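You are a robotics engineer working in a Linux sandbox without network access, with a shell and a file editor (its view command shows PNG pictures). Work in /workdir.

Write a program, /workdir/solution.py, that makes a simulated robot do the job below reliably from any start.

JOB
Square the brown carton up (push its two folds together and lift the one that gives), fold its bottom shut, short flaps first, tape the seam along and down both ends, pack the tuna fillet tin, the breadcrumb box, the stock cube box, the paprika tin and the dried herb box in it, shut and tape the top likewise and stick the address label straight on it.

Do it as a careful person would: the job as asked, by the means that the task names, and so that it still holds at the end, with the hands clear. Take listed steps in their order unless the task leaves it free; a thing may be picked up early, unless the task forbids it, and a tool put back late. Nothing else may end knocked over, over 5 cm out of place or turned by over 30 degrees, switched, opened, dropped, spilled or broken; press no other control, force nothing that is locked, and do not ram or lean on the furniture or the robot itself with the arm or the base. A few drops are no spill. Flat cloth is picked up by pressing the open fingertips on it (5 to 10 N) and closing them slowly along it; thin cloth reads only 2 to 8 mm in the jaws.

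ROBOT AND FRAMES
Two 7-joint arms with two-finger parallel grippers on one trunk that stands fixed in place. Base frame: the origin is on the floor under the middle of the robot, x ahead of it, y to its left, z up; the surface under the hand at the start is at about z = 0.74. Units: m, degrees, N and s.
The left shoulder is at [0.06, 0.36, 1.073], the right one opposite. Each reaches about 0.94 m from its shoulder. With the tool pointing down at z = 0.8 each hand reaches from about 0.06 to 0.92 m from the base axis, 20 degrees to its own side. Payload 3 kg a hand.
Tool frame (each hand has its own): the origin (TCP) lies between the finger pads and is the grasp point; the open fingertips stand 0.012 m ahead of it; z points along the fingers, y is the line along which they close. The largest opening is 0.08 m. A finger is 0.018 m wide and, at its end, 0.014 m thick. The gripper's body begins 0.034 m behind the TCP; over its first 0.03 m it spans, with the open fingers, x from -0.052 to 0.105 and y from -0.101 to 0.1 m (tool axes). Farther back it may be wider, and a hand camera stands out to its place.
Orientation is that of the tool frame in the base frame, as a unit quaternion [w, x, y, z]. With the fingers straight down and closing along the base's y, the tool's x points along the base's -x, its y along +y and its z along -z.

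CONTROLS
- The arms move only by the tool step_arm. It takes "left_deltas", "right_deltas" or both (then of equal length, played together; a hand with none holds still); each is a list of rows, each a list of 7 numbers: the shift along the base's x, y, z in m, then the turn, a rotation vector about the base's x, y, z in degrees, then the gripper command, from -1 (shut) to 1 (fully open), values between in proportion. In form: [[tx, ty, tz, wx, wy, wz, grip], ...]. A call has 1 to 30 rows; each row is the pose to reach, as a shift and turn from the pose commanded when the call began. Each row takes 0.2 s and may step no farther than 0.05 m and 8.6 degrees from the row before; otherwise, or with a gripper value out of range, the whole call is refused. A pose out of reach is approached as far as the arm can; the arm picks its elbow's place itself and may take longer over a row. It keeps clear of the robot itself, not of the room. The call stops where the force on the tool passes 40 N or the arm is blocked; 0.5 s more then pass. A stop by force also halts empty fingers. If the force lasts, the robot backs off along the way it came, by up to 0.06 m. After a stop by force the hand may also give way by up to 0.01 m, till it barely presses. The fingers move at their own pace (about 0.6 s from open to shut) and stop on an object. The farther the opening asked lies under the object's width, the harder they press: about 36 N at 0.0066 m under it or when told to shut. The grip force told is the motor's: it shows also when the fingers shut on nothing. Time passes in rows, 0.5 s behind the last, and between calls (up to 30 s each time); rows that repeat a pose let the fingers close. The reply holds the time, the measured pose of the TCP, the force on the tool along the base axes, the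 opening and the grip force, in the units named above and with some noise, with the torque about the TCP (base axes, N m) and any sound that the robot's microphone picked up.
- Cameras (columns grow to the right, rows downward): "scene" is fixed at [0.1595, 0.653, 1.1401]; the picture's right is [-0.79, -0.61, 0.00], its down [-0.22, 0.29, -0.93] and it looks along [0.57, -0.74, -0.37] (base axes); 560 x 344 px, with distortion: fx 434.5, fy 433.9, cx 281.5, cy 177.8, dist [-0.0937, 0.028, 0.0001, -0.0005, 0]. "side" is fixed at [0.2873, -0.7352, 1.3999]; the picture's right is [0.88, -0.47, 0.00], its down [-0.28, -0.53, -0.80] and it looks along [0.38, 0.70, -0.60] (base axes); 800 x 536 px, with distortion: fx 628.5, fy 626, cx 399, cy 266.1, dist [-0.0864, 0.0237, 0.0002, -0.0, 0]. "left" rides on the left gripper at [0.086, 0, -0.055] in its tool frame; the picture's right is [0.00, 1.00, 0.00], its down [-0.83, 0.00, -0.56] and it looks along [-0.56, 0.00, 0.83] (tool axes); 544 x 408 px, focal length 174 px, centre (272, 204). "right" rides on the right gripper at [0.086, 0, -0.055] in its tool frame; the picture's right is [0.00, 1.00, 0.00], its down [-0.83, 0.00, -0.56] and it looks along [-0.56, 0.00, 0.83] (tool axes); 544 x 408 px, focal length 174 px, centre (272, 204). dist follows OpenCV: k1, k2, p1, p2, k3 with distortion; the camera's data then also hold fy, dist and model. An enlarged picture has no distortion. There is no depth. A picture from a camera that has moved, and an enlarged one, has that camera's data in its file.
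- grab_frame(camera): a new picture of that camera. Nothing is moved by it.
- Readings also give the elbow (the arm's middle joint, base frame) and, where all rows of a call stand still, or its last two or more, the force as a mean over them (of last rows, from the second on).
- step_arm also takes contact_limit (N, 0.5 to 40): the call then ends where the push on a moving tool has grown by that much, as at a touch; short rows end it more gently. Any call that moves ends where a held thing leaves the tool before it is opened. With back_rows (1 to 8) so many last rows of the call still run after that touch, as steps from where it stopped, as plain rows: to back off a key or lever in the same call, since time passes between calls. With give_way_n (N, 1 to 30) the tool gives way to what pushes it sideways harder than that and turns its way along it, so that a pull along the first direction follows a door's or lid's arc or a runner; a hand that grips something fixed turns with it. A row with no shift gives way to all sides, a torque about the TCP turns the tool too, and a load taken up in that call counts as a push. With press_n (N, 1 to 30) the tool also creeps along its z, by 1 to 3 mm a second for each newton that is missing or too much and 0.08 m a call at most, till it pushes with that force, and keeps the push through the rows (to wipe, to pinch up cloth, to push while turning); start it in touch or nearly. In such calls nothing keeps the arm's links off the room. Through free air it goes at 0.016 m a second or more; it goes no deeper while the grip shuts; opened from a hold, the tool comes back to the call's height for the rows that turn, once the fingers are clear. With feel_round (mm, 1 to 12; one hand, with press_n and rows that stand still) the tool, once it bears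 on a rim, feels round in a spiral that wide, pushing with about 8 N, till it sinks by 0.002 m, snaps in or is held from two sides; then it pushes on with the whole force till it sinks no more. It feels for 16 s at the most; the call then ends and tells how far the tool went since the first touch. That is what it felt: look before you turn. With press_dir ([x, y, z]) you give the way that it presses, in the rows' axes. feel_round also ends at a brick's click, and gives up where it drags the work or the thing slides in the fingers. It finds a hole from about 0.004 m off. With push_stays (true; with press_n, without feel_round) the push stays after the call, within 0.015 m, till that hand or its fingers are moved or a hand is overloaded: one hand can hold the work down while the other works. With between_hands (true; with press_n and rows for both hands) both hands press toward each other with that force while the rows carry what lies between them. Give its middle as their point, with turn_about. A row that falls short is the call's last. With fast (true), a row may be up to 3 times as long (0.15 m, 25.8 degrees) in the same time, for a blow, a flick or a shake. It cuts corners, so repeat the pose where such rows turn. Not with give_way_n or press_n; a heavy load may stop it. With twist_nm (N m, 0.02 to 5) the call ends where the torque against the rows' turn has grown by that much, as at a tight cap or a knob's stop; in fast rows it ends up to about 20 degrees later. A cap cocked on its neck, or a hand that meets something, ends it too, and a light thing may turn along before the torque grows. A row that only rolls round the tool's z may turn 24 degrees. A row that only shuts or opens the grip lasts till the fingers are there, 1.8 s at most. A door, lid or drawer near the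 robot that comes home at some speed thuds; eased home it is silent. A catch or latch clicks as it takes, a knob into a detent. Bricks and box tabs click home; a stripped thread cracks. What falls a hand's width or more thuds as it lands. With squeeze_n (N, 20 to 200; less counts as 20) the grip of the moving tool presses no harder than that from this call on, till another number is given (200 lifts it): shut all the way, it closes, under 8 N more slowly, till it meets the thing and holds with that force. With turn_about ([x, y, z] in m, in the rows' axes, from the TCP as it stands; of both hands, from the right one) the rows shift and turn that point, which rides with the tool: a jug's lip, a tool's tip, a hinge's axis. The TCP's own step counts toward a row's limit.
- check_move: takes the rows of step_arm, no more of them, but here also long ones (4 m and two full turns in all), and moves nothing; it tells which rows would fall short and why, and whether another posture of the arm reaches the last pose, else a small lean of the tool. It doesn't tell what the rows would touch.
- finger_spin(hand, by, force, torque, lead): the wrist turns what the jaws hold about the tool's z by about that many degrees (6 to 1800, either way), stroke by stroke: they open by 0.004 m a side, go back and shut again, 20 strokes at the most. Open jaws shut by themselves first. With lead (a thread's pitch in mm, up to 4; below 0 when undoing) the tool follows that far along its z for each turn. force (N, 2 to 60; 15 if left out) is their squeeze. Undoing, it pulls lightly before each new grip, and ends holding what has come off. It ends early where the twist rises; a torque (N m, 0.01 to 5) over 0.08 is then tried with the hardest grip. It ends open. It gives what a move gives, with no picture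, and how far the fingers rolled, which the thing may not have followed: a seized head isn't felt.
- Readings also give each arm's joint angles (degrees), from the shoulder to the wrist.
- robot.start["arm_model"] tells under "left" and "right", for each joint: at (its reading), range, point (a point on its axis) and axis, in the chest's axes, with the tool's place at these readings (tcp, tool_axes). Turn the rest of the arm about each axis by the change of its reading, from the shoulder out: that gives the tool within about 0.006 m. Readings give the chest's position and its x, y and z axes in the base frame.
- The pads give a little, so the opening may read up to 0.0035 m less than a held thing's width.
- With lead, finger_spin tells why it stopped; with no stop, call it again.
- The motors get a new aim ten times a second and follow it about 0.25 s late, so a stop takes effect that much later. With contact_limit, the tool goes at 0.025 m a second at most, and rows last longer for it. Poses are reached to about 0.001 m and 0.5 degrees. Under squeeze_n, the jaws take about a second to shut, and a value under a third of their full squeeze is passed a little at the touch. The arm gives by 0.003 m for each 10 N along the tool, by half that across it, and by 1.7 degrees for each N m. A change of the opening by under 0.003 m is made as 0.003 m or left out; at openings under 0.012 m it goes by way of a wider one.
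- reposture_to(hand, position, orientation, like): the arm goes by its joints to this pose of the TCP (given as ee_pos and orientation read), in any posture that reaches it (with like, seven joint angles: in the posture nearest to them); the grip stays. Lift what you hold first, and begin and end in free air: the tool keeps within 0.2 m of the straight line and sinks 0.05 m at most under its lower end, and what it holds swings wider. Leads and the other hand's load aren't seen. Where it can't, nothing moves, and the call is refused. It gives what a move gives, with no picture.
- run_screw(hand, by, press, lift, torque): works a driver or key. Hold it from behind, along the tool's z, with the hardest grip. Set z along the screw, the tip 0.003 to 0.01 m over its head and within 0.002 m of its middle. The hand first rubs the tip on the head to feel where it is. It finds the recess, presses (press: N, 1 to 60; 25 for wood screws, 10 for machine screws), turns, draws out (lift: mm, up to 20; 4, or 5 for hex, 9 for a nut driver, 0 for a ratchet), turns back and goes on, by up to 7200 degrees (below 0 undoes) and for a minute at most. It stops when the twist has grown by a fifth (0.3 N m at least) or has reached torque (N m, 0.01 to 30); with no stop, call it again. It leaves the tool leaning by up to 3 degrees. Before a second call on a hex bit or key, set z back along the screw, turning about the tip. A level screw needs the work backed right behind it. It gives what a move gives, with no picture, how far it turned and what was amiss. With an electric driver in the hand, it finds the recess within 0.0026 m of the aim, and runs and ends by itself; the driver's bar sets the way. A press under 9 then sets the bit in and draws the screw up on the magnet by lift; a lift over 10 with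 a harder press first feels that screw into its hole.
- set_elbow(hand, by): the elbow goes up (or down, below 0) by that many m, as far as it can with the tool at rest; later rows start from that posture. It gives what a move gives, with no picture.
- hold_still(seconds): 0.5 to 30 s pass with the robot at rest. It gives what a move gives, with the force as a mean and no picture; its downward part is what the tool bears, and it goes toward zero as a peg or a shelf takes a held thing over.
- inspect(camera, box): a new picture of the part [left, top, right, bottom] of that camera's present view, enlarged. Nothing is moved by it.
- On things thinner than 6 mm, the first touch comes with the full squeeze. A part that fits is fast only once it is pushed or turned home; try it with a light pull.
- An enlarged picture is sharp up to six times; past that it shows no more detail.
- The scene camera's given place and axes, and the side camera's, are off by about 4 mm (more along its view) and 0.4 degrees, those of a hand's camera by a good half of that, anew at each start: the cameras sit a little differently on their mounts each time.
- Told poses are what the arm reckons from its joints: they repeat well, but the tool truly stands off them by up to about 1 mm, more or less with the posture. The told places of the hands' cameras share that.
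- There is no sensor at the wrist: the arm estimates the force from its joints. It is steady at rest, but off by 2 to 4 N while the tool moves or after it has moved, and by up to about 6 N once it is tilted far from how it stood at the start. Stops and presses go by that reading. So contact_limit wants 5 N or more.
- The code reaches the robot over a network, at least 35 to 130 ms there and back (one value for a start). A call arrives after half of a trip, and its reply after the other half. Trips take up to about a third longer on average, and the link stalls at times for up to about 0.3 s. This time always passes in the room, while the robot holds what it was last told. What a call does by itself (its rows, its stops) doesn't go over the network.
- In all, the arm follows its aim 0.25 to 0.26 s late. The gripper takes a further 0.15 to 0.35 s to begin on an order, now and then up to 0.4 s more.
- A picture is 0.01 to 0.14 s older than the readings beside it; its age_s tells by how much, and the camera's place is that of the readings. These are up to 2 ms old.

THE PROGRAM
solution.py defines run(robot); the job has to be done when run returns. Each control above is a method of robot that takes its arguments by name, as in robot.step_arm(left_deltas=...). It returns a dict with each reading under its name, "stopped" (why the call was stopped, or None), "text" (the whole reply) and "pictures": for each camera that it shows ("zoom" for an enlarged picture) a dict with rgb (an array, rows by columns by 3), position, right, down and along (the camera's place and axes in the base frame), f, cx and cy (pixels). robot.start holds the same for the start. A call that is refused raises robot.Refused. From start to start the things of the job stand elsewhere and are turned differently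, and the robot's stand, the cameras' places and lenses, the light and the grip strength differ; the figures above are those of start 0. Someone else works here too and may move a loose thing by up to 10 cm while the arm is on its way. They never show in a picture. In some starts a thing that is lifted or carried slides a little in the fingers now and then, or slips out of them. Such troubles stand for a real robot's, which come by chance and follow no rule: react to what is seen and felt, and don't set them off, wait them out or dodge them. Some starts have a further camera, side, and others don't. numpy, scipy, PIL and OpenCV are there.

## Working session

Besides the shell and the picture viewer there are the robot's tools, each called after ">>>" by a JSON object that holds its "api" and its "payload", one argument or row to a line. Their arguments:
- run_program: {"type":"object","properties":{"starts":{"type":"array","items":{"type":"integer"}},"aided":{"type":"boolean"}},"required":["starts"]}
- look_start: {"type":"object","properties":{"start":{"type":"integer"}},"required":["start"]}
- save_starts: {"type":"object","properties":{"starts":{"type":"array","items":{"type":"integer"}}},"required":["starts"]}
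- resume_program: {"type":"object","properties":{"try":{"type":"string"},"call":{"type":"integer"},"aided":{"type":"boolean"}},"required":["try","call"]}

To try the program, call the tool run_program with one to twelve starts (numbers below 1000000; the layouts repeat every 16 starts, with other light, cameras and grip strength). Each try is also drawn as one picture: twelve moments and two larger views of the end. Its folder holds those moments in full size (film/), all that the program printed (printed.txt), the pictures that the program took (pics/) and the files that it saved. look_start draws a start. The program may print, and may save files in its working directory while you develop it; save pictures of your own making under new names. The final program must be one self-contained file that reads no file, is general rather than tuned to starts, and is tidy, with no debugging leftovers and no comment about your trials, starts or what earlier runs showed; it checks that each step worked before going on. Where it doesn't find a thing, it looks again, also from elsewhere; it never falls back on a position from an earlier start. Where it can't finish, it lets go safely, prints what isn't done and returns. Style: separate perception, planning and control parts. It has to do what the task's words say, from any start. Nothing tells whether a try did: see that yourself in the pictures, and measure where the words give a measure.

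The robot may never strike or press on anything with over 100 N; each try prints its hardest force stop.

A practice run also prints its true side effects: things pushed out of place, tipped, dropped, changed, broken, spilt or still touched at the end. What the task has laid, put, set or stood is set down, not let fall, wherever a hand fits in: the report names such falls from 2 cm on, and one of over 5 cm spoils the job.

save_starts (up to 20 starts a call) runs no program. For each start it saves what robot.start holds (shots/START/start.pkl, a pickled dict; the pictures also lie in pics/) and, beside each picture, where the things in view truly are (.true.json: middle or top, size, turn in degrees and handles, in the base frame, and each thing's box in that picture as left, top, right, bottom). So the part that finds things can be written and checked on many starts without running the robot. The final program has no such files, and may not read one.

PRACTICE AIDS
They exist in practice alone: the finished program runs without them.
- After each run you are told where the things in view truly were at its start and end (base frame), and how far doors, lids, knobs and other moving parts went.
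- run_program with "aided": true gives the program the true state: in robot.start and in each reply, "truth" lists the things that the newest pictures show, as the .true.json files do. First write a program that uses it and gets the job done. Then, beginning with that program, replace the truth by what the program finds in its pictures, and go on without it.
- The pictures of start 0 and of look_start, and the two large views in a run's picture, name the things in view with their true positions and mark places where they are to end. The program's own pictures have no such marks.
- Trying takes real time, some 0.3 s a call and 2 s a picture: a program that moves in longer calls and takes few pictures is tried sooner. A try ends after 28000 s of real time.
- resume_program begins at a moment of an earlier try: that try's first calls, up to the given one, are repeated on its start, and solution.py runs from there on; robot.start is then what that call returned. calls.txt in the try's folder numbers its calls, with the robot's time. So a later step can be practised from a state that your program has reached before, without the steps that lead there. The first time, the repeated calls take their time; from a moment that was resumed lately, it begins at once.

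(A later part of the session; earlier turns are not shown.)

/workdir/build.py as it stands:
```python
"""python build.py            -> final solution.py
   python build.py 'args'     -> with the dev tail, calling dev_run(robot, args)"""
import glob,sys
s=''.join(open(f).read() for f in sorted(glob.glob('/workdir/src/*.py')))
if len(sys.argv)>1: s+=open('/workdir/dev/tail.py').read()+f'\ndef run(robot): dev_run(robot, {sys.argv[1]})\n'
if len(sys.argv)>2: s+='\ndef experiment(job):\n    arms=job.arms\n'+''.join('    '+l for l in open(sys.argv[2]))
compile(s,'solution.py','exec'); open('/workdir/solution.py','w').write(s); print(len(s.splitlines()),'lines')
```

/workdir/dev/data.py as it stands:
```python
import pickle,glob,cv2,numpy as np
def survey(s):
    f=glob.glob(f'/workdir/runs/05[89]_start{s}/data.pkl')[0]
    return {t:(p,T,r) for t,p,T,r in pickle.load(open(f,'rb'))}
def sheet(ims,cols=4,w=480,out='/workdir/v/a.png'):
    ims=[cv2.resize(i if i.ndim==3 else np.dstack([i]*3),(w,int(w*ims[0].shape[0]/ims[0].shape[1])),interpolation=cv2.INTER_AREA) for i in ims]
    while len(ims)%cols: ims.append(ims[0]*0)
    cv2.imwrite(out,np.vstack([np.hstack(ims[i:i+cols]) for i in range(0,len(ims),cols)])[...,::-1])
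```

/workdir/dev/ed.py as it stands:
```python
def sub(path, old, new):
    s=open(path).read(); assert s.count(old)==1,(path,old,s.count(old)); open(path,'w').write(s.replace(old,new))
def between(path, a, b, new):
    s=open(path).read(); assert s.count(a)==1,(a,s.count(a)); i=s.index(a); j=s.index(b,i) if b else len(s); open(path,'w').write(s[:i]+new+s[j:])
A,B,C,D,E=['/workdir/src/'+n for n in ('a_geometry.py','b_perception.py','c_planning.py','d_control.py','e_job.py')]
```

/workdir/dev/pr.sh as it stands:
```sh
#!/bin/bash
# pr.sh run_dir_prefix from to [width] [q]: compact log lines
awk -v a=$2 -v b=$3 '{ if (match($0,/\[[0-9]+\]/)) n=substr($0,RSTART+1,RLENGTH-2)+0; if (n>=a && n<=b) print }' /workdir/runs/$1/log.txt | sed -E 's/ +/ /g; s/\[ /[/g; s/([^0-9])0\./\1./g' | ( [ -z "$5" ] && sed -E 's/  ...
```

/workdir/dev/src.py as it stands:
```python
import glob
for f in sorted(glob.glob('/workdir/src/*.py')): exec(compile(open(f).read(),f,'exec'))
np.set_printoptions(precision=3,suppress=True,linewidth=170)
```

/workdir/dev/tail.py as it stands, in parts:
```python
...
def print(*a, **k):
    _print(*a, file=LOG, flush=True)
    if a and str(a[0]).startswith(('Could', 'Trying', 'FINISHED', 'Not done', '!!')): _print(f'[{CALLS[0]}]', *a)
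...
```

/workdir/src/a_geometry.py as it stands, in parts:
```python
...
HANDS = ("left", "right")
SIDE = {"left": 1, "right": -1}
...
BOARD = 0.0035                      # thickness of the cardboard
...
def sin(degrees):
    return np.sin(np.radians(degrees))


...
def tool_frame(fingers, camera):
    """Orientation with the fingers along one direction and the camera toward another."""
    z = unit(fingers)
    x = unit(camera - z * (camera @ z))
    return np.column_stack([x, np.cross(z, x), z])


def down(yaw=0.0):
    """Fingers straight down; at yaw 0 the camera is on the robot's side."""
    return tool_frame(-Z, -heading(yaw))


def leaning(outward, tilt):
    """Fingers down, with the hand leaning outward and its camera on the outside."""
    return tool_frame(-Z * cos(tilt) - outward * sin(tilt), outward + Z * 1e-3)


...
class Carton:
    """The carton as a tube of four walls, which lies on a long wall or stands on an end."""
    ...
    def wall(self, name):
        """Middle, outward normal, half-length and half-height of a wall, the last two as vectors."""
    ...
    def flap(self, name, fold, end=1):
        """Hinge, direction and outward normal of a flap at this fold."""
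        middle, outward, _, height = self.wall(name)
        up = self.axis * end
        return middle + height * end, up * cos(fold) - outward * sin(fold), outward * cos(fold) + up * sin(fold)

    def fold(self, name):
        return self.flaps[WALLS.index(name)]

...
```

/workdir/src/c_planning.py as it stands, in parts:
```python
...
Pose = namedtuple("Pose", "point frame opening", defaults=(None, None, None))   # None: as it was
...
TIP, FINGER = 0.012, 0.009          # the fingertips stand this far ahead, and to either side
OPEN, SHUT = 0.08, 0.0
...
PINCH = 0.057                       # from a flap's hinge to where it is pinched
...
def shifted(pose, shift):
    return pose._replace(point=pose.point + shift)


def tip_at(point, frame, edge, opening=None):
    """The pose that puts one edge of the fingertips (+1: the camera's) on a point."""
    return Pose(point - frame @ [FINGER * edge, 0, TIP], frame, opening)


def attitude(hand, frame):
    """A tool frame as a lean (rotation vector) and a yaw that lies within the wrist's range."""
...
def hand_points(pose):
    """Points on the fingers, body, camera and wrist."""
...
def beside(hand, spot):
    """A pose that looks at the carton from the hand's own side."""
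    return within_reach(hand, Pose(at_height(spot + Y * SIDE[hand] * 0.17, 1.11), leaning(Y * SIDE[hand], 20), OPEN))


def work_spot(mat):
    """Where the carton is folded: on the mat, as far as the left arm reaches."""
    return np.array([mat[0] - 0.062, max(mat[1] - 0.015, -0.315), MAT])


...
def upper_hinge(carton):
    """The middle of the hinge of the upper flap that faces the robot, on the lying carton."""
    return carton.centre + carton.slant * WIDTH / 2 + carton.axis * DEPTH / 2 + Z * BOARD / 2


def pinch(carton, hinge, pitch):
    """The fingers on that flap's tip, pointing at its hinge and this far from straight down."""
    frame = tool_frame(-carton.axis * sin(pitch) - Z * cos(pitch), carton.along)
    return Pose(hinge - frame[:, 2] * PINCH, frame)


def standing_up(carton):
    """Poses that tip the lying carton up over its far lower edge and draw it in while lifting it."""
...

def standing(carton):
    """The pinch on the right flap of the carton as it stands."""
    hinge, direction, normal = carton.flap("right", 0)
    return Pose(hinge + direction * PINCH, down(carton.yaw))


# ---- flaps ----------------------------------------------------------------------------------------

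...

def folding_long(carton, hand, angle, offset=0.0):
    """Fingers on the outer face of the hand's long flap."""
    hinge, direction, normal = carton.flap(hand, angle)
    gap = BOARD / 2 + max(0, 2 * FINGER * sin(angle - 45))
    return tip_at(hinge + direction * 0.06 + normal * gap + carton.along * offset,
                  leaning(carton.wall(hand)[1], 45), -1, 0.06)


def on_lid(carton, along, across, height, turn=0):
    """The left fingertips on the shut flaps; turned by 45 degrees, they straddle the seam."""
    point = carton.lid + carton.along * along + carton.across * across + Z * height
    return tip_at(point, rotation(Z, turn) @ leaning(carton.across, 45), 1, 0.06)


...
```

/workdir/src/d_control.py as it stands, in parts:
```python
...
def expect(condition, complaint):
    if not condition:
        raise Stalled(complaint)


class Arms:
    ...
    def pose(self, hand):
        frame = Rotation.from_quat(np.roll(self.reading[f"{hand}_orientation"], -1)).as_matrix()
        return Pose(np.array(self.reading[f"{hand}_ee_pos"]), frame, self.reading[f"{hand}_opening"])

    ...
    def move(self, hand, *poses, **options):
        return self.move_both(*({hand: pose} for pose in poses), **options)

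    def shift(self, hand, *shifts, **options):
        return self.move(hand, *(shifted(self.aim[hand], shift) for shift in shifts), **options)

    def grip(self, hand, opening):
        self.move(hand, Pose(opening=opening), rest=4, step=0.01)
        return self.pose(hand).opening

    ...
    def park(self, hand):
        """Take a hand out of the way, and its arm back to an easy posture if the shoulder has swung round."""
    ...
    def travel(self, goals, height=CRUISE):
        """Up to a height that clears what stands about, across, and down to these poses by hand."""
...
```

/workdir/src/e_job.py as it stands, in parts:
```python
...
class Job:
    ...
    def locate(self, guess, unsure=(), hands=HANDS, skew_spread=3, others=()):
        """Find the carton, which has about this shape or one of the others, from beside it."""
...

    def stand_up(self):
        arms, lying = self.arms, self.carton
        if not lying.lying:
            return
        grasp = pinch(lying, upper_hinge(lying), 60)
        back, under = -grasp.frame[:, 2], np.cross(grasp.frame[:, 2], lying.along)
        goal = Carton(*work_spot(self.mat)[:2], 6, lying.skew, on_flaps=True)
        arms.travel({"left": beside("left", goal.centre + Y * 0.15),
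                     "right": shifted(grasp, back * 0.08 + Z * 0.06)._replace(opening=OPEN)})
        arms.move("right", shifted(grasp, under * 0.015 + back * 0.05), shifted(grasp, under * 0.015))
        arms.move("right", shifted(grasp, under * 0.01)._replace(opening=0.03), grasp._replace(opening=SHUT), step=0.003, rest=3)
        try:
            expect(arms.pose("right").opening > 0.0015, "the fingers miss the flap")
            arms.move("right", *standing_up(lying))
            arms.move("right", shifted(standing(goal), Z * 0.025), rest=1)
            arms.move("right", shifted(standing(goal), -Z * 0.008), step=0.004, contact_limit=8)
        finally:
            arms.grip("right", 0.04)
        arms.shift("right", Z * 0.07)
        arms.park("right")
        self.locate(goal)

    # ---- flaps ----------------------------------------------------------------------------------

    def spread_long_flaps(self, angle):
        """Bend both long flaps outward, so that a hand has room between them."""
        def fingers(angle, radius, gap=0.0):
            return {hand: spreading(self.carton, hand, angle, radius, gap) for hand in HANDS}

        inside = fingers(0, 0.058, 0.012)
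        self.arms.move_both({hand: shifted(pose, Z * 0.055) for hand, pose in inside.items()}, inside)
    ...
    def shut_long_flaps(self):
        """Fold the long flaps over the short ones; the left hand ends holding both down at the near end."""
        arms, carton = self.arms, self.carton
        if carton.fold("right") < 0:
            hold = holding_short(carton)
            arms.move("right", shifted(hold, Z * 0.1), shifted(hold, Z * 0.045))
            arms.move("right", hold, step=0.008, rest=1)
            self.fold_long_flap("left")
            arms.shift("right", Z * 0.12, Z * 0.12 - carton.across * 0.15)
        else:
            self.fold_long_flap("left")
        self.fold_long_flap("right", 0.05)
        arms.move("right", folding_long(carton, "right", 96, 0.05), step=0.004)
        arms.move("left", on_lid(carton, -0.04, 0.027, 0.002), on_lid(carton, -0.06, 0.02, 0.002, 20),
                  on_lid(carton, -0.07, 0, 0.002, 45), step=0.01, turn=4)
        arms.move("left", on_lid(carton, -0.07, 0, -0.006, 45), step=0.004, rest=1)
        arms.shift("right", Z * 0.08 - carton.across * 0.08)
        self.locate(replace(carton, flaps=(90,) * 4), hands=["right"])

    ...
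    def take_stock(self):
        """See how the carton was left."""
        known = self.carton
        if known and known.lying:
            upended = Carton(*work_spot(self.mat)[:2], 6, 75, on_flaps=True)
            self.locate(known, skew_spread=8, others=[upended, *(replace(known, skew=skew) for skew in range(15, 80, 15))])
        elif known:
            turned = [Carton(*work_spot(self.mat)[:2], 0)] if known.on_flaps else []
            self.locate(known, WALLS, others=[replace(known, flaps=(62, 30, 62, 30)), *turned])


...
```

View /workdir/runs/077_start1/film.png

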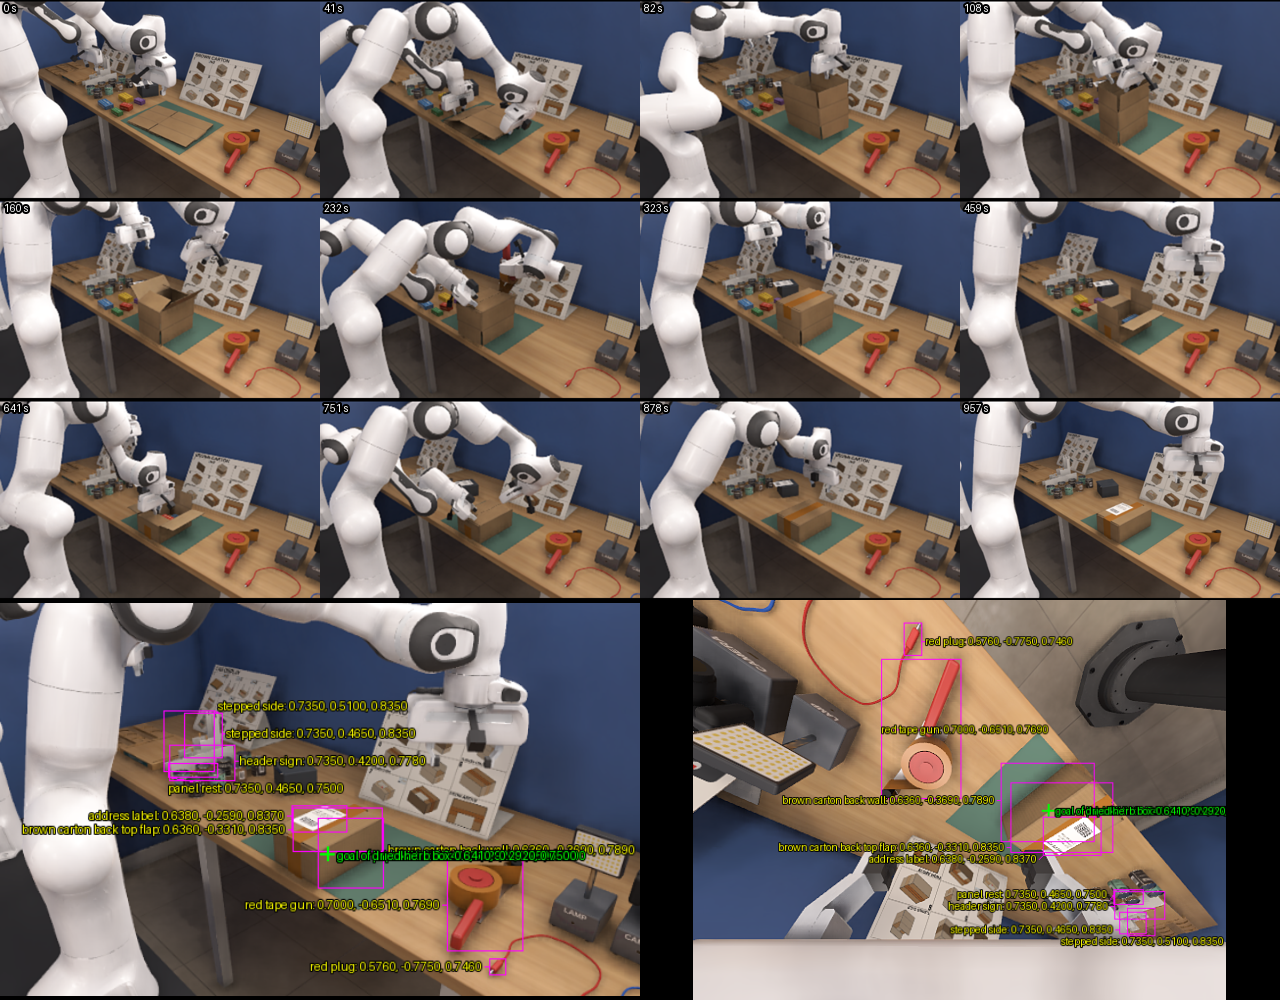

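```bash
cd /workdir; dev/pr.sh 077_start1 300 362 150 q; echo; dev/pr.sh 077_start5 328 366 150
```

```text
 [300] put R p[.637 -.244 .915] F[-2 -1 0] o70 g0 q38,21,-27,118,13,44,92 
 [301] shows_inside R p[.638 -.371 .957] F[-2 -2 0] o70 g0 q32,16,-34,119,12,48,81 
 lies_in [302] True
== 12 fold the top's short flaps [302] t=620.8 real 744
 [303] locate L p[.64 -.014 1.106] F[0 0 2] o80 g0 q8,21,25,90,7,62,-54 R p[.638 -.452 1.088] F[-1 -1 1] o80 g0 q7,9,-22,106,21,72,-86 
 [304] locate L p[.64 -.125 1.11 ] F[0 1 1] o80 g0 q18,34,26,73,1,64,-51 R p[.638 -.467 1.11 ] F[-2 0 0] o80 g0 q3,9,-21,102,23,77,-114 
 [307] locate L p[.64 -.026 1.11 ] F[-2 0 0] o80 g0 q7,22,27,90,8,60,-62 
 LOCATE [307] seen (.6390,-.2954) yaw .3 skew 88.0 flaps [0 -84 0 -84] s.87 | true (.6400,-.2950) yaw .0 skew 88.1 flaps [0 -85 0 -84]
 [308] fold_short_flaps R p[.526 -.277 .924] F[-2 0 1] o0 g18 q17,1,-7,142,1,37,-80 
 [309] fold_short_flaps R p[.601 -.279 .843] F[1 -1 3] o0 g18 q17,21,-8,128,7,31,-85 
 [310] fold_short_flaps R p[.587 -.278 .814] F[1 -2 2] o0 g18 q17,24,-8,130,8,26,-86 
 [311] fold_short_flaps R p[.584 -.278 .893] F[-1 -2 -1] o0 g18 q18,13,-9,132,4,36,-83 
 [312] fold_short_flaps R p[.583 -.279 .983] F[0 0 0] o0 g19 q18,3,-9,129,1,48,-81 
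 [313] locate L p[.639 -.125 1.111] F[-2 2 2] o80 g0 q18,33,27,73,1,64,-51 R p[.639 -.465 1.111] F[-2 -1 0] o80 g0 q2,9,-19,102,23,77,-114 
 [316] locate L p[.639 -.026 1.11 ] F[-1 0 1] o80 g0 q7,22,28,90,8,60,-62 
 LOCATE [316] seen (.6321,-.2941) yaw .6 skew 88.1 flaps [0 -84 61 -84] s.89 | true (.6325,-.2940) yaw 1.0 skew 88.1 flaps [0 -85 62 -84]
 [317] fold_short_flaps R p[.746 -.274 .924] F[-3 1 0] o0 g18 q19,34,-15,92,11,54,-88 
 [318] fold_short_flaps R p[.669 -.272 .846] F[-1 -1 3] o0 g18 q22,30,-15,113,13,38,-90 
 [319] fold_short_flaps R p[.684 -.273 .815] F[-4 -2 1] o0 g18 q21,36,-13,108,14,37,-90 
 [320] fold_short_flaps R p[.687 -.273 .893] F[-2 0 1] o0 g18 q23,28,-17,108,12,45,-89 
 [321] fold_short_flaps R p[.687 -.273 .984] F[-3 -2 -1] o0 g18 q24,20,-18,106,8,55,-86 
 [322] locate L p[.632 -.126 1.11 ] F[-2 0 2] o80 g0 q17,32,27,75,1,63,-51 R p[.631 -.467 1.111] F[-2 0 1] o80 g0 q5,8,-23,103,23,77,-115 
 [325] locate L p[.632 -.025 1.111] F[-1 -2 0] o80 g0 q6,20,28,92,9,60,-62 
 LOCATE [325] seen (.6392,-.2937) yaw .1 skew 87.9 flaps [60 -84 62 -84] s.94 | true (.6400,-.2935) yaw .0 skew 88.1 flaps [61 -85 62 -84]
== 13 shut and tape the top [325] t=674.2 real 808
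 [326] shut_long_flaps R p[.638 -.335 .892] F[-1 -1 1] o80 g0 q20,20,-17,121,10,40,-94 
 [327] shut_long_flaps R p[.638 -.335 .847] F[-3 -1 4] o80 g0 q18,26,-15,121,12,35,-96 
 [328] fold_long_flap L p[.643 -.143 .82 ] F[-2 -1 1] o60 g0 q7,60,39,88,24,20,-88 
 [329] fold_long_flap L p[.643 -.25 .874] F[-2 1 5] o60 g0 q23,63,32,68,20,28,-74 
 [330] fold_long_flap L p[.643 -.26 .854] F[0 1 8] o60 g0 q23,68,35,64,13,27,-70 
 [331] shut_long_flaps R p[.638 -.485 .967] F[-2 -2 -1] o80 g0 q11,16,-24,116,9,51,-108 
 [332] fold_long_flap R p[.687 -.491 .823] F[-3 0 4] o60 g0 q-14,47,-11,89,51,75,-140 stopped in row 12 (right hand): the force on the tool passed its
Could not shut and tape the top: stopped in row 12 (right hand): the force on the tool passed its limit at 40 N (the readings are from after the stop)
 [333] let_go L p[.643 -.211 .933] F[-1 0 3] o60 g0 q13,54,39,80,15,27,-71 
 [334] let_go R p[.686 -.54 .902] F[-3 -2 0] o60 g0 q-18,43,-12,84,47,84,-136 
 [335] let_go L p[.641 .622 1.082] F[-1 0 -1] o60 g0 q-33,15,10,97,-3,68,-62 
 [336] let_go R p[.64 -.619 1.08 ] F[-1 -2 -1] o60 g0 q2,17,-30,97,10,68,-70 
 [337] locate L p[.64 -.122 1.112] F[-2 0 1] o80 g0 q11,35,36,73,-6,64,-48 R p[.639 -.463 1.109] F[-2 -2 2] o80 g0 q2,9,-19,102,22,77,-114 
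 [340] locate L p[.64 -.023 1.112] F[-2 1 1] o80 g0 q-3,24,39,90,2,60,-59 
 LOCATE [340] seen (.6396,-.2957) yaw -.4 skew 88.2 flaps [87 15 71 -83] s.93 | true (.6400,-.2960) yaw .0 skew 88.1 flaps [87 15 72 -84]
 [341] shut_long_flaps R p[.635 -.335 .89 ] F[-2 -2 1] o80 g0 q17,20,-15,122,8,39,-92 
 [342] shut_long_flaps R p[.635 -.336 .846] F[-2 0 2] o80 g0 q16,25,-13,122,10,34,-94 
 [343] fold_long_flap L p[.644 -.195 .898] F[-4 -1 1] o60 g0 q10,58,42,82,12,25,-73 
 [344] fold_long_flap L p[.644 -.263 .856] F[-1 2 4] o60 g0 q22,70,37,63,9,28,-69 
 [345] shut_long_flaps R p[.634 -.486 .965] F[-1 0 0] o80 g0 q6,15,-19,117,6,50,-106 
 [346] fold_long_flap R p[.686 -.446 .82 ] F[-4 -2 0] o60 g0 q-12,44,-7,94,51,70,-138 
 [347] fold_long_flap R p[.686 -.341 .873] F[-2 -8 3] o60 g0 q-4,34,-5,103,54,65,-132 
 [348] fold_long_flap R p[.688 -.329 .853] F[-2 -5 6] o60 g0 q-4,36,-4,103,55,63,-133 
 [349] shut_long_flaps R p[.687 -.329 .851] F[-4 -5 14] o60 g0 q-4,37,-4,103,55,62,-133 
 [350] shut_long_flaps L p[.569 -.293 .857] F[-1 0 6] o60 g0 q66,58,-13,81,30,-2,-14 
 [351] shut_long_flaps L p[.569 -.293 .851] F[0 -1 9] o60 g0 q65,59,-13,81,30,-3,-14 
 [352] shut_long_flaps R p[.686 -.406 .926] F[-3 -1 1] o60 g0 q-10,32,-7,99,49,73,-131 
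 [353] locate R p[.639 -.466 1.109] F[-2 -1 0] o80 g0 q-4,9,-13,102,22,77,-113 
 LOCATE [354] seen (.6400,-.2963) yaw .1 skew 87.7 flaps [90 90 90 90] s.90 | true (.6405,-.2955) yaw .0 skew 88.1 flaps [90 90 90 90]
 [355] search R p[.659 -.61 1.05 ] F[-2 -2 0] o80 g0 q2,21,-28,97,11,65,-29 
 [357] take_gun R p[.662 -.677 .921] F[-2 -1 0] o50 g0 q-8,35,-23,95,16,54,-49 
 [359] take_gun R p[.672 -.674 .815] F[-1 0 0] o50 g0 q-9,46,-21,93,21,46,-51 
 [360] take_gun R p[.673 -.674 .771] F[-3 -1 1] o50 g0 q-11,51,-19,91,22,42,-52 
 [361] take_gun R p[.672 -.674 .771] F[-4 -2 2] o22 g36 q-11,51,-19,91,22,42,-52 
 [362] take_gun R p[.672 -.675 1.02 ] F[-3 -1 -5] o22 g37 q-6,30,-26,87,14,66,-47 

 [329] locate L p[.632 -.026 1.111] F[0 -1 -1] o80 g0 
 LOCATE [329] seen (.6400,-.2952) yaw .8 skew 87.6 flaps [61 -84 60 -85] s.96 | true (.6390,-.2950) yaw 1.0 skew 87.7 flaps [62 -86 61 -84]
== 13 shut and tape the top [329] t=718.7 real 843
 [330] shut_long_flaps R p[.639 -.335 .892] F[0 0 -1] o80 g0 
 [331] shut_long_flaps R p[.638 -.335 .847] F[1 0 1] o79 g0 
 [332] fold_long_flap L p[.642 -.146 .819] F[0 0 -2] o60 g0 
 [333] fold_long_flap L p[.643 -.252 .874] F[0 2 1] o60 g0 
 [334] fold_long_flap L p[.644 -.263 .854] F[0 4 3] o60 g0 
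 [335] shut_long_flaps R p[.64 -.485 .967] F[2 0 1] o80 g0 
 [336] fold_long_flap R p[.689 -.494 .827] F[3 -1 1] o60 g0 stopped in row 12 (right hand): the force on the tool passed its limit at 40 N (the readin
Could not shut and tape the top: stopped in row 12 (right hand): the force on the tool passed its limit at 40 N (the readings are from after the stop)
 [337] let_go L p[.642 -.214 .933] F[-1 0 -3] o60 g0 
 [338] let_go R p[.691 -.544 .907] F[4 -1 1] o60 g0 
 [339] let_go L p[.64 .621 1.083] F[0 -1 -1] o60 g0 
 [340] let_go R p[.64 -.62 1.08] F[2 1 0] o60 g0 
 [341] locate L p[.641 -.125 1.113] F[-2 0 -1] o80 g0 R p[.64 -.465 1.11 ] F[0 1 0] o80 g0 
 [344] locate L p[.641 -.026 1.112] F[-1 -1 -1] o80 g0 
 LOCATE [344] seen (.6408,-.2991) yaw .8 skew 87.8 flaps [91 14 69 -85] s.99 | true (.6395,-.2990) yaw 1.0 skew 87.7 flaps [88 14 70 -84]
 [345] shut_long_flaps R p[.637 -.338 .891] F[2 1 0] o80 g0 
 [346] shut_long_flaps R p[.637 -.339 .847] F[1 -1 2] o79 g0 
 [347] fold_long_flap L p[.643 -.198 .899] F[0 0 -2] o60 g0 
 [348] fold_long_flap L p[.644 -.266 .856] F[0 3 2] o60 g0 
 [349] shut_long_flaps R p[.639 -.489 .967] F[2 2 -1] o80 g0 
 [350] fold_long_flap R p[.691 -.498 .826] F[4 2 1] o60 g0 stopped in row 12 (right hand): the force on the tool passed its limit at 40 N (the readin
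Could not shut and tape the top: stopped in row 12 (right hand): the force on the tool passed its limit at 40 N (the readings are from after the stop)
 [351] let_go L p[.643 -.217 .935] F[1 0 -2] o60 g0 
 [352] let_go R p[.692 -.547 .907] F[4 0 0] o60 g0 
 [353] let_go L p[.641 .621 1.085] F[0 1 -2] o60 g0 
 [354] let_go R p[.64 -.62 1.08] F[1 0 -1] o60 g0 
 [355] locate L p[.642 -.128 1.114] F[0 0 -2] o80 g0 R p[.64 -.468 1.11 ] F[0 0 1] o80 g0 
 [358] locate L p[.641 -.029 1.115] F[0 -1 -1] o80 g0 
 LOCATE [358] seen (.6407,-.3001) yaw .6 skew 88.0 flaps [91 15 70 -85] s.99 | true (.6395,-.3005) yaw 1.0 skew 87.7 flaps [88 15 71 -84]
 [359] shut_long_flaps R p[.637 -.34 .892] F[0 -2 1] o80 g0 
 [360] shut_long_flaps R p[.637 -.34 .847] F[0 1 1] o79 g0 
 [361] fold_long_flap L p[.643 -.2 .901] F[-2 0 -3] o60 g0 
 [362] fold_long_flap L p[.644 -.267 .857] F[-2 2 1] o60 g0 
 [363] shut_long_flaps R p[.639 -.49 .967] F[1 0 0] o80 g0 
 [364] fold_long_flap R p[.691 -.451 .823] F[2 0 10] o60 g0 
 [365] fold_long_flap R p[.689 -.348 .879] F[4 -2 2] o60 g0 
 [366] fold_long_flap R p[.689 -.331 .853] F[3 -3 4] o60 g0 
```

```bash
cd /workdir; cat > dev/t_a.py <<'E'
import pickle,sys
for r in sys.argv[1:]:
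    last={}
    for d in pickle.load(open(f'/workdir/runs/{r}/data.pkl','rb')):
        for k,v in d['truth'].items():
            if ('gun' in k or 'tin' in k or 'box' in k or 'label' in k) and 'centre' in v:
                c=v['centre']
                if k not in last or sum(abs(a-b) for a,b in zip(c,last[k]))>0.004:
                    if k in last or 'gun' in k: print(r,d['call'],d['who'][-1:],k,last.get(k),'->',c,v.get('yaw'),v.get('tilt'))
                    last[k]=c
E
cp dev/t_a.py dev/moved.py; python dev/moved.py 077_start1 077_start5; grep -v "^  \[" runs/077_start5/log.txt | cut -c1-170
```

```text
077_start1 8 ['search'] red tape gun None -> [0.703, -0.643, 0.769] 12.0 0
077_start1 100 ['look_at_seat'] red tape gun [0.703, -0.643, 0.769] -> [0.805, -0.34, 1.086] 3.0 90
077_start1 110 ['look_at_seat'] red tape gun [0.805, -0.34, 1.086] -> [0.797, -0.308, 1.054] 4.0 90
077_start1 151 ['look_at_seat'] red tape gun [0.797, -0.308, 1.054] -> [0.63, -0.458, 1.148] 13.0 0
077_start1 196 ['search'] red tape gun [0.63, -0.458, 1.148] -> [0.701, -0.643, 0.769] 13.0 0
077_start1 210 ['shows_inside'] tuna fillet tin [0.571, 0.124, 0.753] -> [0.689, -0.295, 0.763] 180.0 0
077_start1 222 ['search'] breadcrumb box [0.705, 0.108, 0.756] -> [0.665, 0.106, 0.756] -98.0 0
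077_start1 237 ['shows_inside'] breadcrumb box [0.665, 0.106, 0.756] -> [0.588, -0.296, 0.765] -180.0 0
077_start1 254 ['shows_inside'] stock cube box [0.563, -0.001, 0.752] -> [0.639, -0.346, 0.757] 0.0 0
077_start1 271 ['shows_inside'] paprika tin [0.633, 0.008, 0.755] -> [0.643, -0.306, 0.793] -90.0 6
077_start1 288 ['search'] dried herb box [0.736, 0.013, 0.753] -> [0.566, -0.064, 0.754] 180.0 4
077_start1 302 ['shows_inside'] dried herb box [0.566, -0.064, 0.754] -> [0.638, -0.242, 0.759] 180.0 0
077_start1 314 ['locate'] tuna fillet tin [0.689, -0.295, 0.763] -> [0.682, -0.294, 0.763] -180.0 0
077_start1 314 ['locate'] breadcrumb box [0.588, -0.296, 0.765] -> [0.581, -0.295, 0.766] -179.0 5
077_start1 314 ['locate'] stock cube box [0.639, -0.346, 0.757] -> [0.632, -0.345, 0.757] 0.0 0
077_start1 314 ['locate'] paprika tin [0.643, -0.306, 0.793] -> [0.636, -0.305, 0.793] -90.0 5
077_start1 314 ['locate'] dried herb box [0.638, -0.242, 0.759] -> [0.631, -0.241, 0.758] -180.0 0
077_start1 323 ['locate'] tuna fillet tin [0.682, -0.294, 0.763] -> [0.69, -0.294, 0.763] 180.0 0
077_start1 323 ['locate'] breadcrumb box [0.581, -0.295, 0.766] -> [0.588, -0.294, 0.766] 180.0 5
077_start1 323 ['locate'] stock cube box [0.632, -0.345, 0.757] -> [0.639, -0.345, 0.757] 0.0 0
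077_start1 323 ['locate'] paprika tin [0.636, -0.305, 0.793] -> [0.644, -0.304, 0.793] -90.0 5
077_start1 323 ['locate'] dried herb box [0.631, -0.241, 0.758] -> [0.639, -0.24, 0.758] 180.0 0
077_start1 338 ['locate'] dried herb box [0.639, -0.24, 0.758] -> [0.639, -0.243, 0.759] 179.0 0
077_start1 354 ['locate'] paprika tin [0.644, -0.304, 0.793] -> [0.645, -0.307, 0.793] -91.0 5
077_start1 365 ['look_at_seat'] breadcrumb box [0.588, -0.294, 0.766] -> [0.59, -0.296, 0.766] 180.0 5
077_start1 365 ['look_at_seat'] red tape gun [0.701, -0.643, 0.769] -> [0.816, -0.326, 1.012] 29.0 93
077_start1 375 ['look_at_seat'] red tape gun [0.816, -0.326, 1.012] -> [0.807, -0.294, 0.98] 2.0 90
077_start1 415 ['look_at_seat'] tuna fillet tin [0.69, -0.294, 0.763] -> [0.691, -0.297, 0.763] -180.0 0
077_start1 415 ['look_at_seat'] red tape gun [0.807, -0.294, 0.98] -> [0.63, -0.441, 1.072] 12.0 3
077_start1 422 ['locate'] tuna fillet tin [0.691, -0.297, 0.763] -> [0.69, -0.293, 0.763] -180.0 0
077_start1 422 ['locate'] paprika tin [0.645, -0.307, 0.793] -> [0.645, -0.303, 0.793] -91.0 5
077_start1 422 ['locate'] dried herb box [0.639, -0.243, 0.759] -> [0.638, -0.239, 0.758] -180.0 0
077_start1 432 ['search'] red tape gun [0.63, -0.441, 1.072] -> [0.7, -0.651, 0.769] 12.0 0
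077_start1 439 ['locate'] address label [0.839, 0.1, 0.815] -> [0.737, 0.144, 0.889] -114.0 45
077_start1 456 ['stick_label'] breadcrumb box [0.59, -0.296, 0.766] -> [0.588, -0.293, 0.766] 180.0 5
077_start1 456 ['stick_label'] address label [0.737, 0.144, 0.889] -> [0.638, -0.259, 0.837] -90.0 0
077_start5 5 ['survey'] red tape gun None -> [0.69, -0.614, 0.769] 8.0 0
077_start5 100 ['look_at_seat'] red tape gun [0.69, -0.614, 0.769] -> [0.809, -0.351, 1.089] 38.0 94
077_start5 112 ['look_at_seat'] red tape gun [0.809, -0.351, 1.089] -> [0.797, -0.322, 1.056] 2.0 90
077_start5 153 ['look_at_seat'] red tape gun [0.797, -0.322, 1.056] -> [0.63, -0.474, 1.145] 9.0 4
077_start5 184 ['locate'] red tape gun [0.63, -0.474, 1.145] -> [0.689, -0.613, 0.769] 9.0 0
077_start5 212 ['shows_inside'] tuna fillet tin [0.585, 0.136, 0.753] -> [0.694, -0.296, 0.763] 1.0 0
077_start5 226 ['search'] breadcrumb box [0.678, 0.098, 0.756] -> [0.611, 0.136, 0.756] -71.0 0
077_start5 240 ['shows_inside'] breadcrumb box [0.611, 0.136, 0.756] -> [0.588, -0.298, 0.765] 1.0 0
077_start5 257 ['shows_inside'] stock cube box [0.554, 0.002, 0.752] -> [0.643, -0.347, 0.759] -1.0 3
077_start5 274 ['shows_inside'] paprika tin [0.643, -0.012, 0.755] -> [0.645, -0.307, 0.794] 91.0 9
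077_start5 293 ['search'] dried herb box [0.71, -0.005, 0.753] -> [0.565, -0.007, 0.753] -180.0 0
077_start5 307 ['shows_inside'] dried herb box [0.565, -0.007, 0.753] -> [0.641, -0.245, 0.759] -179.0 0
077_start5 318 ['locate'] tuna fillet tin [0.694, -0.296, 0.763] -> [0.686, -0.295, 0.763] 2.0 0
077_start5 318 ['locate'] breadcrumb box [0.588, -0.298, 0.765] -> [0.579, -0.298, 0.765] 2.0 0
077_start5 318 ['locate'] stock cube box [0.643, -0.347, 0.759] -> [0.635, -0.346, 0.759] 0.0 3
077_start5 318 ['locate'] paprika tin [0.645, -0.307, 0.794] -> [0.637, -0.306, 0.794] 92.0 9
077_start5 318 ['locate'] dried herb box [0.641, -0.245, 0.759] -> [0.632, -0.244, 0.759] -178.0 0
077_start5 327 ['locate'] tuna fillet tin [0.686, -0.295, 0.763] -> [0.694, -0.295, 0.763] 1.0 0
077_start5 327 ['locate'] breadcrumb box [0.579, -0.298, 0.765] -> [0.585, -0.297, 0.765] 1.0 0
077_start5 327 ['locate'] stock cube box [0.635, -0.346, 0.759] -> [0.641, -0.346, 0.759] 0.0 3
077_start5 327 ['locate'] paprika tin [0.637, -0.306, 0.794] -> [0.644, -0.306, 0.794] 92.0 8
077_start5 327 ['locate'] dried herb box [0.632, -0.244, 0.759] -> [0.64, -0.244, 0.758] -179.0 0
077_start5 342 ['locate'] tuna fillet tin [0.694, -0.295, 0.763] -> [0.694, -0.299, 0.763] 2.0 0
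077_start5 342 ['locate'] breadcrumb box [0.585, -0.297, 0.765] -> [0.585, -0.301, 0.765] 1.0 0
077_start5 342 ['locate'] stock cube box [0.641, -0.346, 0.759] -> [0.642, -0.35, 0.759] 0.0 3
077_start5 342 ['locate'] paprika tin [0.644, -0.306, 0.794] -> [0.644, -0.31, 0.794] 92.0 8
077_start5 342 ['locate'] dried herb box [0.64, -0.244, 0.758] -> [0.64, -0.248, 0.759] -179.0 0
077_start5 383 ['look_at_seat'] red tape gun [0.689, -0.613, 0.769] -> [0.818, -0.323, 1.013] 27.0 92
077_start5 394 ['look_at_seat'] dried herb box [0.64, -0.248, 0.759] -> [0.639, -0.25, 0.758] -178.0 0
077_start5 394 ['look_at_seat'] red tape gun [0.818, -0.323, 1.013] -> [0.807, -0.295, 0.98] -3.0 90
077_start5 434 ['look_at_seat'] tuna fillet tin [0.694, -0.299, 0.763] -> [0.696, -0.301, 0.763] 2.0 0
077_start5 434 ['look_at_seat'] breadcrumb box [0.585, -0.301, 0.765] -> [0.586, -0.304, 0.765] 2.0 0
077_start5 434 ['look_at_seat'] paprika tin [0.644, -0.31, 0.794] -> [0.646, -0.312, 0.794] 92.0 8
077_start5 434 ['look_at_seat'] red tape gun [0.807, -0.295, 0.98] -> [0.63, -0.448, 1.072] 10.0 3
077_start5 441 ['locate'] tuna fillet tin [0.696, -0.301, 0.763] -> [0.693, -0.295, 0.763] 2.0 0
077_start5 441 ['locate'] breadcrumb box [0.586, -0.304, 0.765] -> [0.584, -0.297, 0.765] 2.0 0
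077_start5 441 ['locate'] stock cube box [0.642, -0.35, 0.759] -> [0.64, -0.346, 0.759] 0.0 3
077_start5 441 ['locate'] paprika tin [0.646, -0.312, 0.794] -> [0.644, -0.306, 0.794] 92.0 8
077_start5 441 ['locate'] dried herb box [0.639, -0.25, 0.758] -> [0.638, -0.244, 0.758] -178.0 0
077_start5 441 ['locate'] red tape gun [0.63, -0.448, 1.072] -> [0.69, -0.564, 0.769] 10.0 0
077_start5 459 ['locate'] address label [0.796, 0.097, 0.815] -> [0.69, 0.132, 0.892] -109.0 45
077_start5 475 ['stick_label'] address label [0.69, 0.132, 0.892] -> [0.634, -0.265, 0.837] -88.0 0
== 0 look the bench over [0] t=0.0 real 0
== 1 square the carton up [10] t=15.0 real 21
   LOCATE [12] seen (0.6296,-0.2818) yaw -82.7 skew 2.0 flaps [0 0 0 0] s0.96 | true (0.6301,-0.2834) yaw -83.0 skew 2.0 flaps [0 0 0 0]
   LOCATE [18] seen (0.6310,-0.2799) yaw -87.6 skew 2.0 flaps [0 0 0 0] s0.97 | true (0.6319,-0.2809) yaw -87.0 skew 2.0 flaps [0 0 0 0]
   LOCATE [32] seen (0.6368,-0.3491) yaw -88.0 skew 76.5 flaps [-1 -1 -1  0] s0.84 | true (0.6356,-0.3492) yaw -88.0 skew 76.7 flaps [0 0 0 0]
== 2 stand the carton on end [32] t=70.9 real 74
   LOCATE [46] seen (0.6405,-0.2950) yaw 5.3 skew 75.9 flaps [ 0  0  0 -5] s0.94 | true (0.6390,-0.2950) yaw 6.0 skew 75.7 flaps [ 0  0  0 -3]
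== 3 fold the bottom's short flaps [46] t=105.1 real 108
   LOCATE [50] seen (0.6403,-0.2948) yaw 5.4 skew 75.7 flaps [ 0  0  0 -5] s0.90 | true (0.6390,-0.2950) yaw 6.0 skew 75.7 flaps [ 0  0  0 -3]
   LOCATE [58] seen (0.6396,-0.2950) yaw 5.5 skew 77.0 flaps [  0 -41   0 -42] s0.87 | true (0.6385,-0.2945) yaw 6.0 skew 77.0 flaps [  0 -44   0 -43]
   LOCATE [67] seen (0.6364,-0.3117) yaw -2.7 skew 87.3 flaps [  0 -43  60 -42] s0.88 | true (0.6355,-0.3115) yaw -2.0 skew 87.3 flaps [  0 -44  61 -43]
   LOCATE [76] seen (0.6400,-0.3140) yaw -0.5 skew 87.2 flaps [ 60 -41  59 -42] s0.91 | true (0.6390,-0.3135) yaw 0.0 skew 87.3 flaps [ 62 -44  61 -43]
== 4 shut and tape the bottom [76] t=167.1 real 175
   LOCATE [89] seen (0.6331,-0.3262) yaw 0.5 skew 92.3 flaps [90 90 90 90] s0.87 | true (0.6320,-0.3270) yaw 1.0 skew 92.4 flaps [90 90 90 90]
   find_seat [100] [ 3.669 -0.     0.   ]
   find_seat [112] [ 3.372 -0.001  0.   ]
   find_seat [153] [ 3.091 -0.001  0.   ]
   LOCATE [162] seen (0.6323,-0.3171) yaw 0.7 skew 92.6 flaps [90 88 90 89] s0.84 | true (0.6315,-0.3170) yaw 1.0 skew 92.4 flaps [90 90 90 90]
   tape_cover [162] 1.0
== 5 turn the carton over [168] t=342.2 real 413
   LOCATE [186] seen (0.6409,-0.2958) yaw 0.9 skew 87.8 flaps [ 0  0  0 -2] s0.83 | true (0.6395,-0.2960) yaw 1.0 skew 87.7 flaps [0 0 0 0]
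== 6 spread the top's long flaps [186] t=392.6 real 465
   LOCATE [195] seen (0.6410,-0.2962) yaw 0.8 skew 87.8 flaps [  0 -85   0 -85] s0.88 | true (0.6400,-0.2960) yaw 1.0 skew 87.7 flaps [  0 -86   0 -85]
== 7 pack the tuna fillet tin [195] t=412.2 real 489
   lies_in [212] True
== 8 pack the breadcrumb box [212] t=448.4 real 529
   lies_in [240] True
== 9 pack the stock cube box [240] t=513.4 real 606
   lies_in [257] True
== 10 pack the paprika tin [257] t=550.2 real 648
   lies_in [274] True
== 11 pack the dried herb box [274] t=586.0 real 686
   lies_in [307] True
== 12 fold the top's short flaps [307] t=669.1 real 783
   LOCATE [311] seen (0.6409,-0.2962) yaw 0.7 skew 87.8 flaps [  0 -85   0 -85] s0.87 | true (0.6400,-0.2960) yaw 1.0 skew 87.7 flaps [  0 -86   0 -85]
   LOCATE [320] seen (0.6328,-0.2957) yaw 1.5 skew 87.9 flaps [  0 -84  60 -84] s0.90 | true (0.6315,-0.2960) yaw 2.0 skew 87.7 flaps [  0 -86  61 -85]
   LOCATE [329] seen (0.6400,-0.2952) yaw 0.8 skew 87.6 flaps [ 61 -84  60 -85] s0.96 | true (0.6390,-0.2950) yaw 1.0 skew 87.7 flaps [ 62 -86  61 -84]
== 13 shut and tape the top [329] t=718.7 real 843
Could not shut and tape the top: stopped in row 12 (right hand): the force on the tool passed its limit at 40 N (the readings are from after the stop); the commanded pose
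   LOCATE [344] seen (0.6408,-0.2991) yaw 0.8 skew 87.8 flaps [ 91  14  69 -85] s0.99 | true (0.6395,-0.2990) yaw 1.0 skew 87.7 flaps [ 88  14  70 -84]
Could not shut and tape the top: stopped in row 12 (right hand): the force on the tool passed its limit at 40 N (the readings are from after the stop); the commanded pose
   LOCATE [358] seen (0.6407,-0.3001) yaw 0.6 skew 88.0 flaps [ 91  15  70 -85] s0.99 | true (0.6395,-0.3005) yaw 1.0 skew 87.7 flaps [ 88  15  71 -84]
   LOCATE [372] seen (0.6410,-0.3005) yaw 1.6 skew 87.2 flaps [90 90 90 90] s0.87 | true (0.6390,-0.3010) yaw 1.0 skew 87.7 flaps [90 89 90 89]
   find_seat [383] [ 2.93  -0.001  0.   ]
   find_seat [394] [ 2.483 -0.001  0.   ]
   find_seat [434] [ 2.087 -0.001  0.   ]
   LOCATE [443] seen (0.6391,-0.2945) yaw 1.5 skew 87.7 flaps [90 90 90 90] s0.83 | true (0.6380,-0.2950) yaw 2.0 skew 87.7 flaps [90 90 90 90]
   tape_cover [443] 1.0
== 14 stick the label on [450] t=979.4 real 1287
   LOCATE [460] seen (0.6394,-0.2954) yaw 1.6 skew 87.5 flaps [90 90 90 90] s0.82 | true None
FINISHED 477
```

```bash
cd /workdir; cat > dev/ends.py <<'E'
import pickle,sys
exec(open('/workdir/dev/data.py').read())
ims=[]
for r in sys.argv[1:]:
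    D=pickle.load(open(f'/workdir/runs/{r}/data.pkl','rb'))
    row=[d['picture']['rgb'] for d in D if d['who']==['endcheck']][-4:]+[d['picture']['rgb'] for d in D if d['who'][-1:]==['stick_label']][-1:]
    ims+=[np.clip(255*(im/255.)**0.7,0,255).astype(np.uint8) for im in row]+[np.zeros_like(D[0]['picture']['rgb'])]*(5-len(row))
sheet(ims,5,300)
E
python dev/ends.py 077_start1 077_start5; dev/pr.sh 077_start5 372 382 150
```

```text
 LOCATE [372] seen (.6410,-.3005) yaw 1.6 skew 87.2 flaps [90 90 90 90] s.87 | true (.6390,-.3010) yaw 1.0 skew 87.7 flaps [90 89 90 89]
 [373] search R p[.659 -.61 1.05 ] F[2 1 0] o80 g0 
 [375] take_gun R p[.648 -.588 .921] F[1 0 1] o50 g0 
 [377] take_gun R p[.658 -.586 .816] F[0 0 -1] o50 g0 
 [378] take_gun R p[.658 -.586 .771] F[2 1 0] o50 g0 
 [379] take_gun R p[.658 -.586 .772] F[0 2 -1] o22 g38 
 [380] take_gun R p[.658 -.586 1.022] F[3 -1 -4] o22 g38 
 [381] lay_tape R p[.6 -.471 1.047] F[4 2 -5] o22 g38 
 [382] lay_tape R p[.798 -.329 1.045] F[3 2 -4] o22 g38 
```

View /workdir/v/a.png

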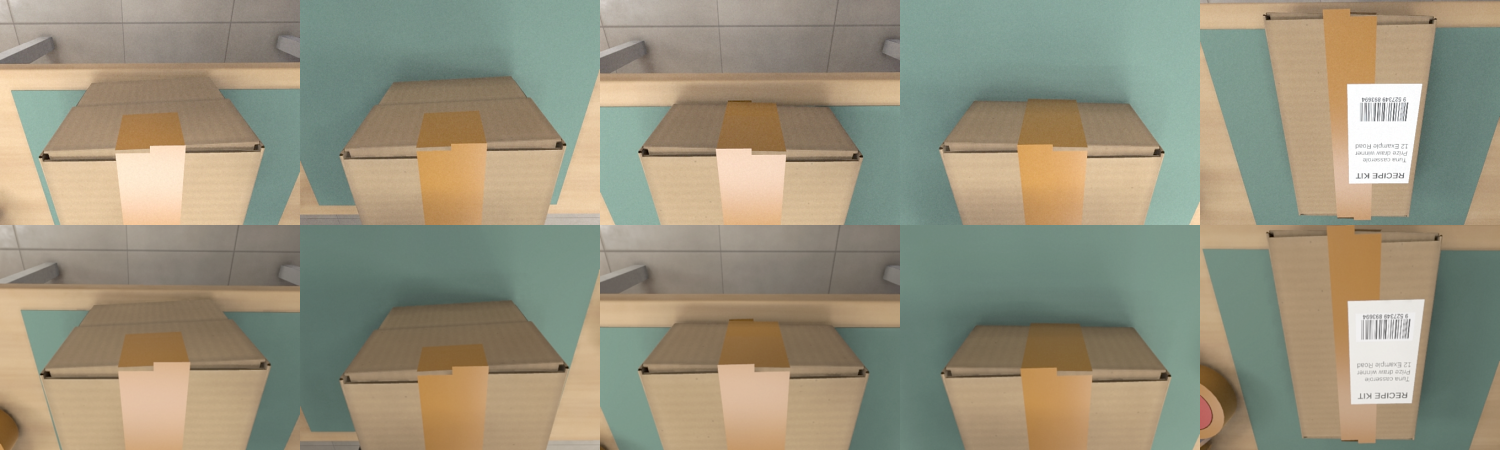

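```bash
cd /workdir; cat > dev/e.py <<'E'
exec(open('/workdir/dev/ed.py').read())
between(C,'def folding_long(','def on_lid(','''def folding_long(carton, hand, angle, offset=0.0):
    """Fingers on the outer face of the hand's long flap. The right camera is on top, clear of the tape gun."""
    hinge, direction, normal = carton.flap(hand, angle)
    gap = BOARD / 2 + max(0, 2 * FINGER * sin(angle - 45))
    frame = tool_frame(-Z - carton.wall(hand)[1], -Z * SIDE[hand])
    return tip_at(hinge + direction * 0.06 + normal * gap + carton.along * offset, frame, -SIDE[hand], 0.06)


''')
sub(E,'arms.shift("right", Z * 0.08 - carton.across * 0.08)','arms.shift("right", Z * 0.05 - carton.across * 0.05, Z * 0.1 - carton.across * 0.16)')
between(C,'def standing(carton):','# ---- flaps','''def standing(carton):
    """The pinch on the right flap of the carton as it stands."""
    hinge, direction, _ = carton.flap("right", carton.fold("right"))
    return Pose(hinge + direction * PINCH, down(carton.yaw))


''')
between(E,'    def stand_up(self):','    # ---- flaps','''    def stand_up(self):
        """Take the carton by a flap and stand it on the work spot."""
        arms, carton = self.arms, self.carton
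        goal = Carton(*work_spot(self.mat)[:2], 6, carton.skew, on_flaps=True)
        if np.linalg.norm(carton.centre - goal.centre) < 0.025 and abs(carton.yaw - goal.yaw) < 10:
            return
        grasp = pinch(carton, upper_hinge(carton), 60) if carton.lying else standing(carton)
        back = -grasp.frame[:, 2]
        under = np.cross(grasp.frame[:, 2], carton.along) * carton.lying
        arms.travel({"left": beside("left", goal.centre + Y * 0.15),
                     "right": shifted(grasp, back * 0.08 + Z * 0.06)._replace(opening=OPEN)})
        arms.move("right", shifted(grasp, under * 0.015 + back * 0.05), shifted(grasp, under * 0.015))
        arms.move("right", shifted(grasp, under * 0.01)._replace(opening=0.03), grasp._replace(opening=SHUT), step=0.003, rest=3)
        try:
            expect(arms.pose("right").opening > 0.0015, "the fingers miss the flap")
            arms.move("right", *(standing_up(carton) if carton.lying else [shifted(grasp, Z * 0.04)]))
            arms.move("right", shifted(standing(goal), Z * 0.025), rest=1)
            arms.move("right", shifted(standing(goal), -Z * 0.008), step=0.004, contact_limit=8)
        finally:
            arms.grip("right", 0.04)
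        arms.shift("right", Z * 0.07)
        arms.park("right")
        self.locate(goal)

''')
sub(E,'''            upended = Carton(*work_spot(self.mat)[:2], 6, 75, on_flaps=True)
            self.locate(known, skew_spread=8, others=[upended, *(replace(known, skew=skew) for skew in range(15, 80, 15))])''',
'''            upended = [Carton(*work_spot(self.mat)[:2], yaw, 75, on_flaps=True) for yaw in (-75, 0)]
            self.locate(known, skew_spread=8, others=[*upended, *(replace(known, skew=skew) for skew in range(15, 80, 15))])''')
E
python dev/e.py; python - <<'E'
exec(open('/workdir/dev/src.py').read())
np.set_printoptions(precision=3,suppress=True)
c=Carton(0.64,-0.295,0)
for h in HANDS:
    p=folding_long(c,h,-105); print(h,p.point,attitude(h,p.frame),hand_points(p)[:,2].min(), np.allclose(p.frame,leaning(c.wall(h)[1],45),atol=2e-3))
a=hand_points(folding_long(c,'left',90)); b=hand_points(folding_long(c,'right',96,.05))
print(np.linalg.norm(a[:,None]-b,axis=2).min())
for k in ((-0.04,.027,.002),(-.06,.02,.002,20),(-.07,0,.002,45)):
    a=hand_points(on_lid(c,*k)); print(np.linalg.norm(a[:,None]-b,axis=2).min())
E
python build.py 'first=0,last=99'
```

```text
left [ 0.64  -0.146  0.82 ] [-45.   0.   0. -90.] 0.7772254005702096 True
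right [ 0.64  -0.444  0.82 ] [ 45.  -0.   0. -90.] 0.8048025650364851 False
0.03408463963634923
0.03060710657149427
0.0441183176741841
0.03103361502145396
1909 lines
```

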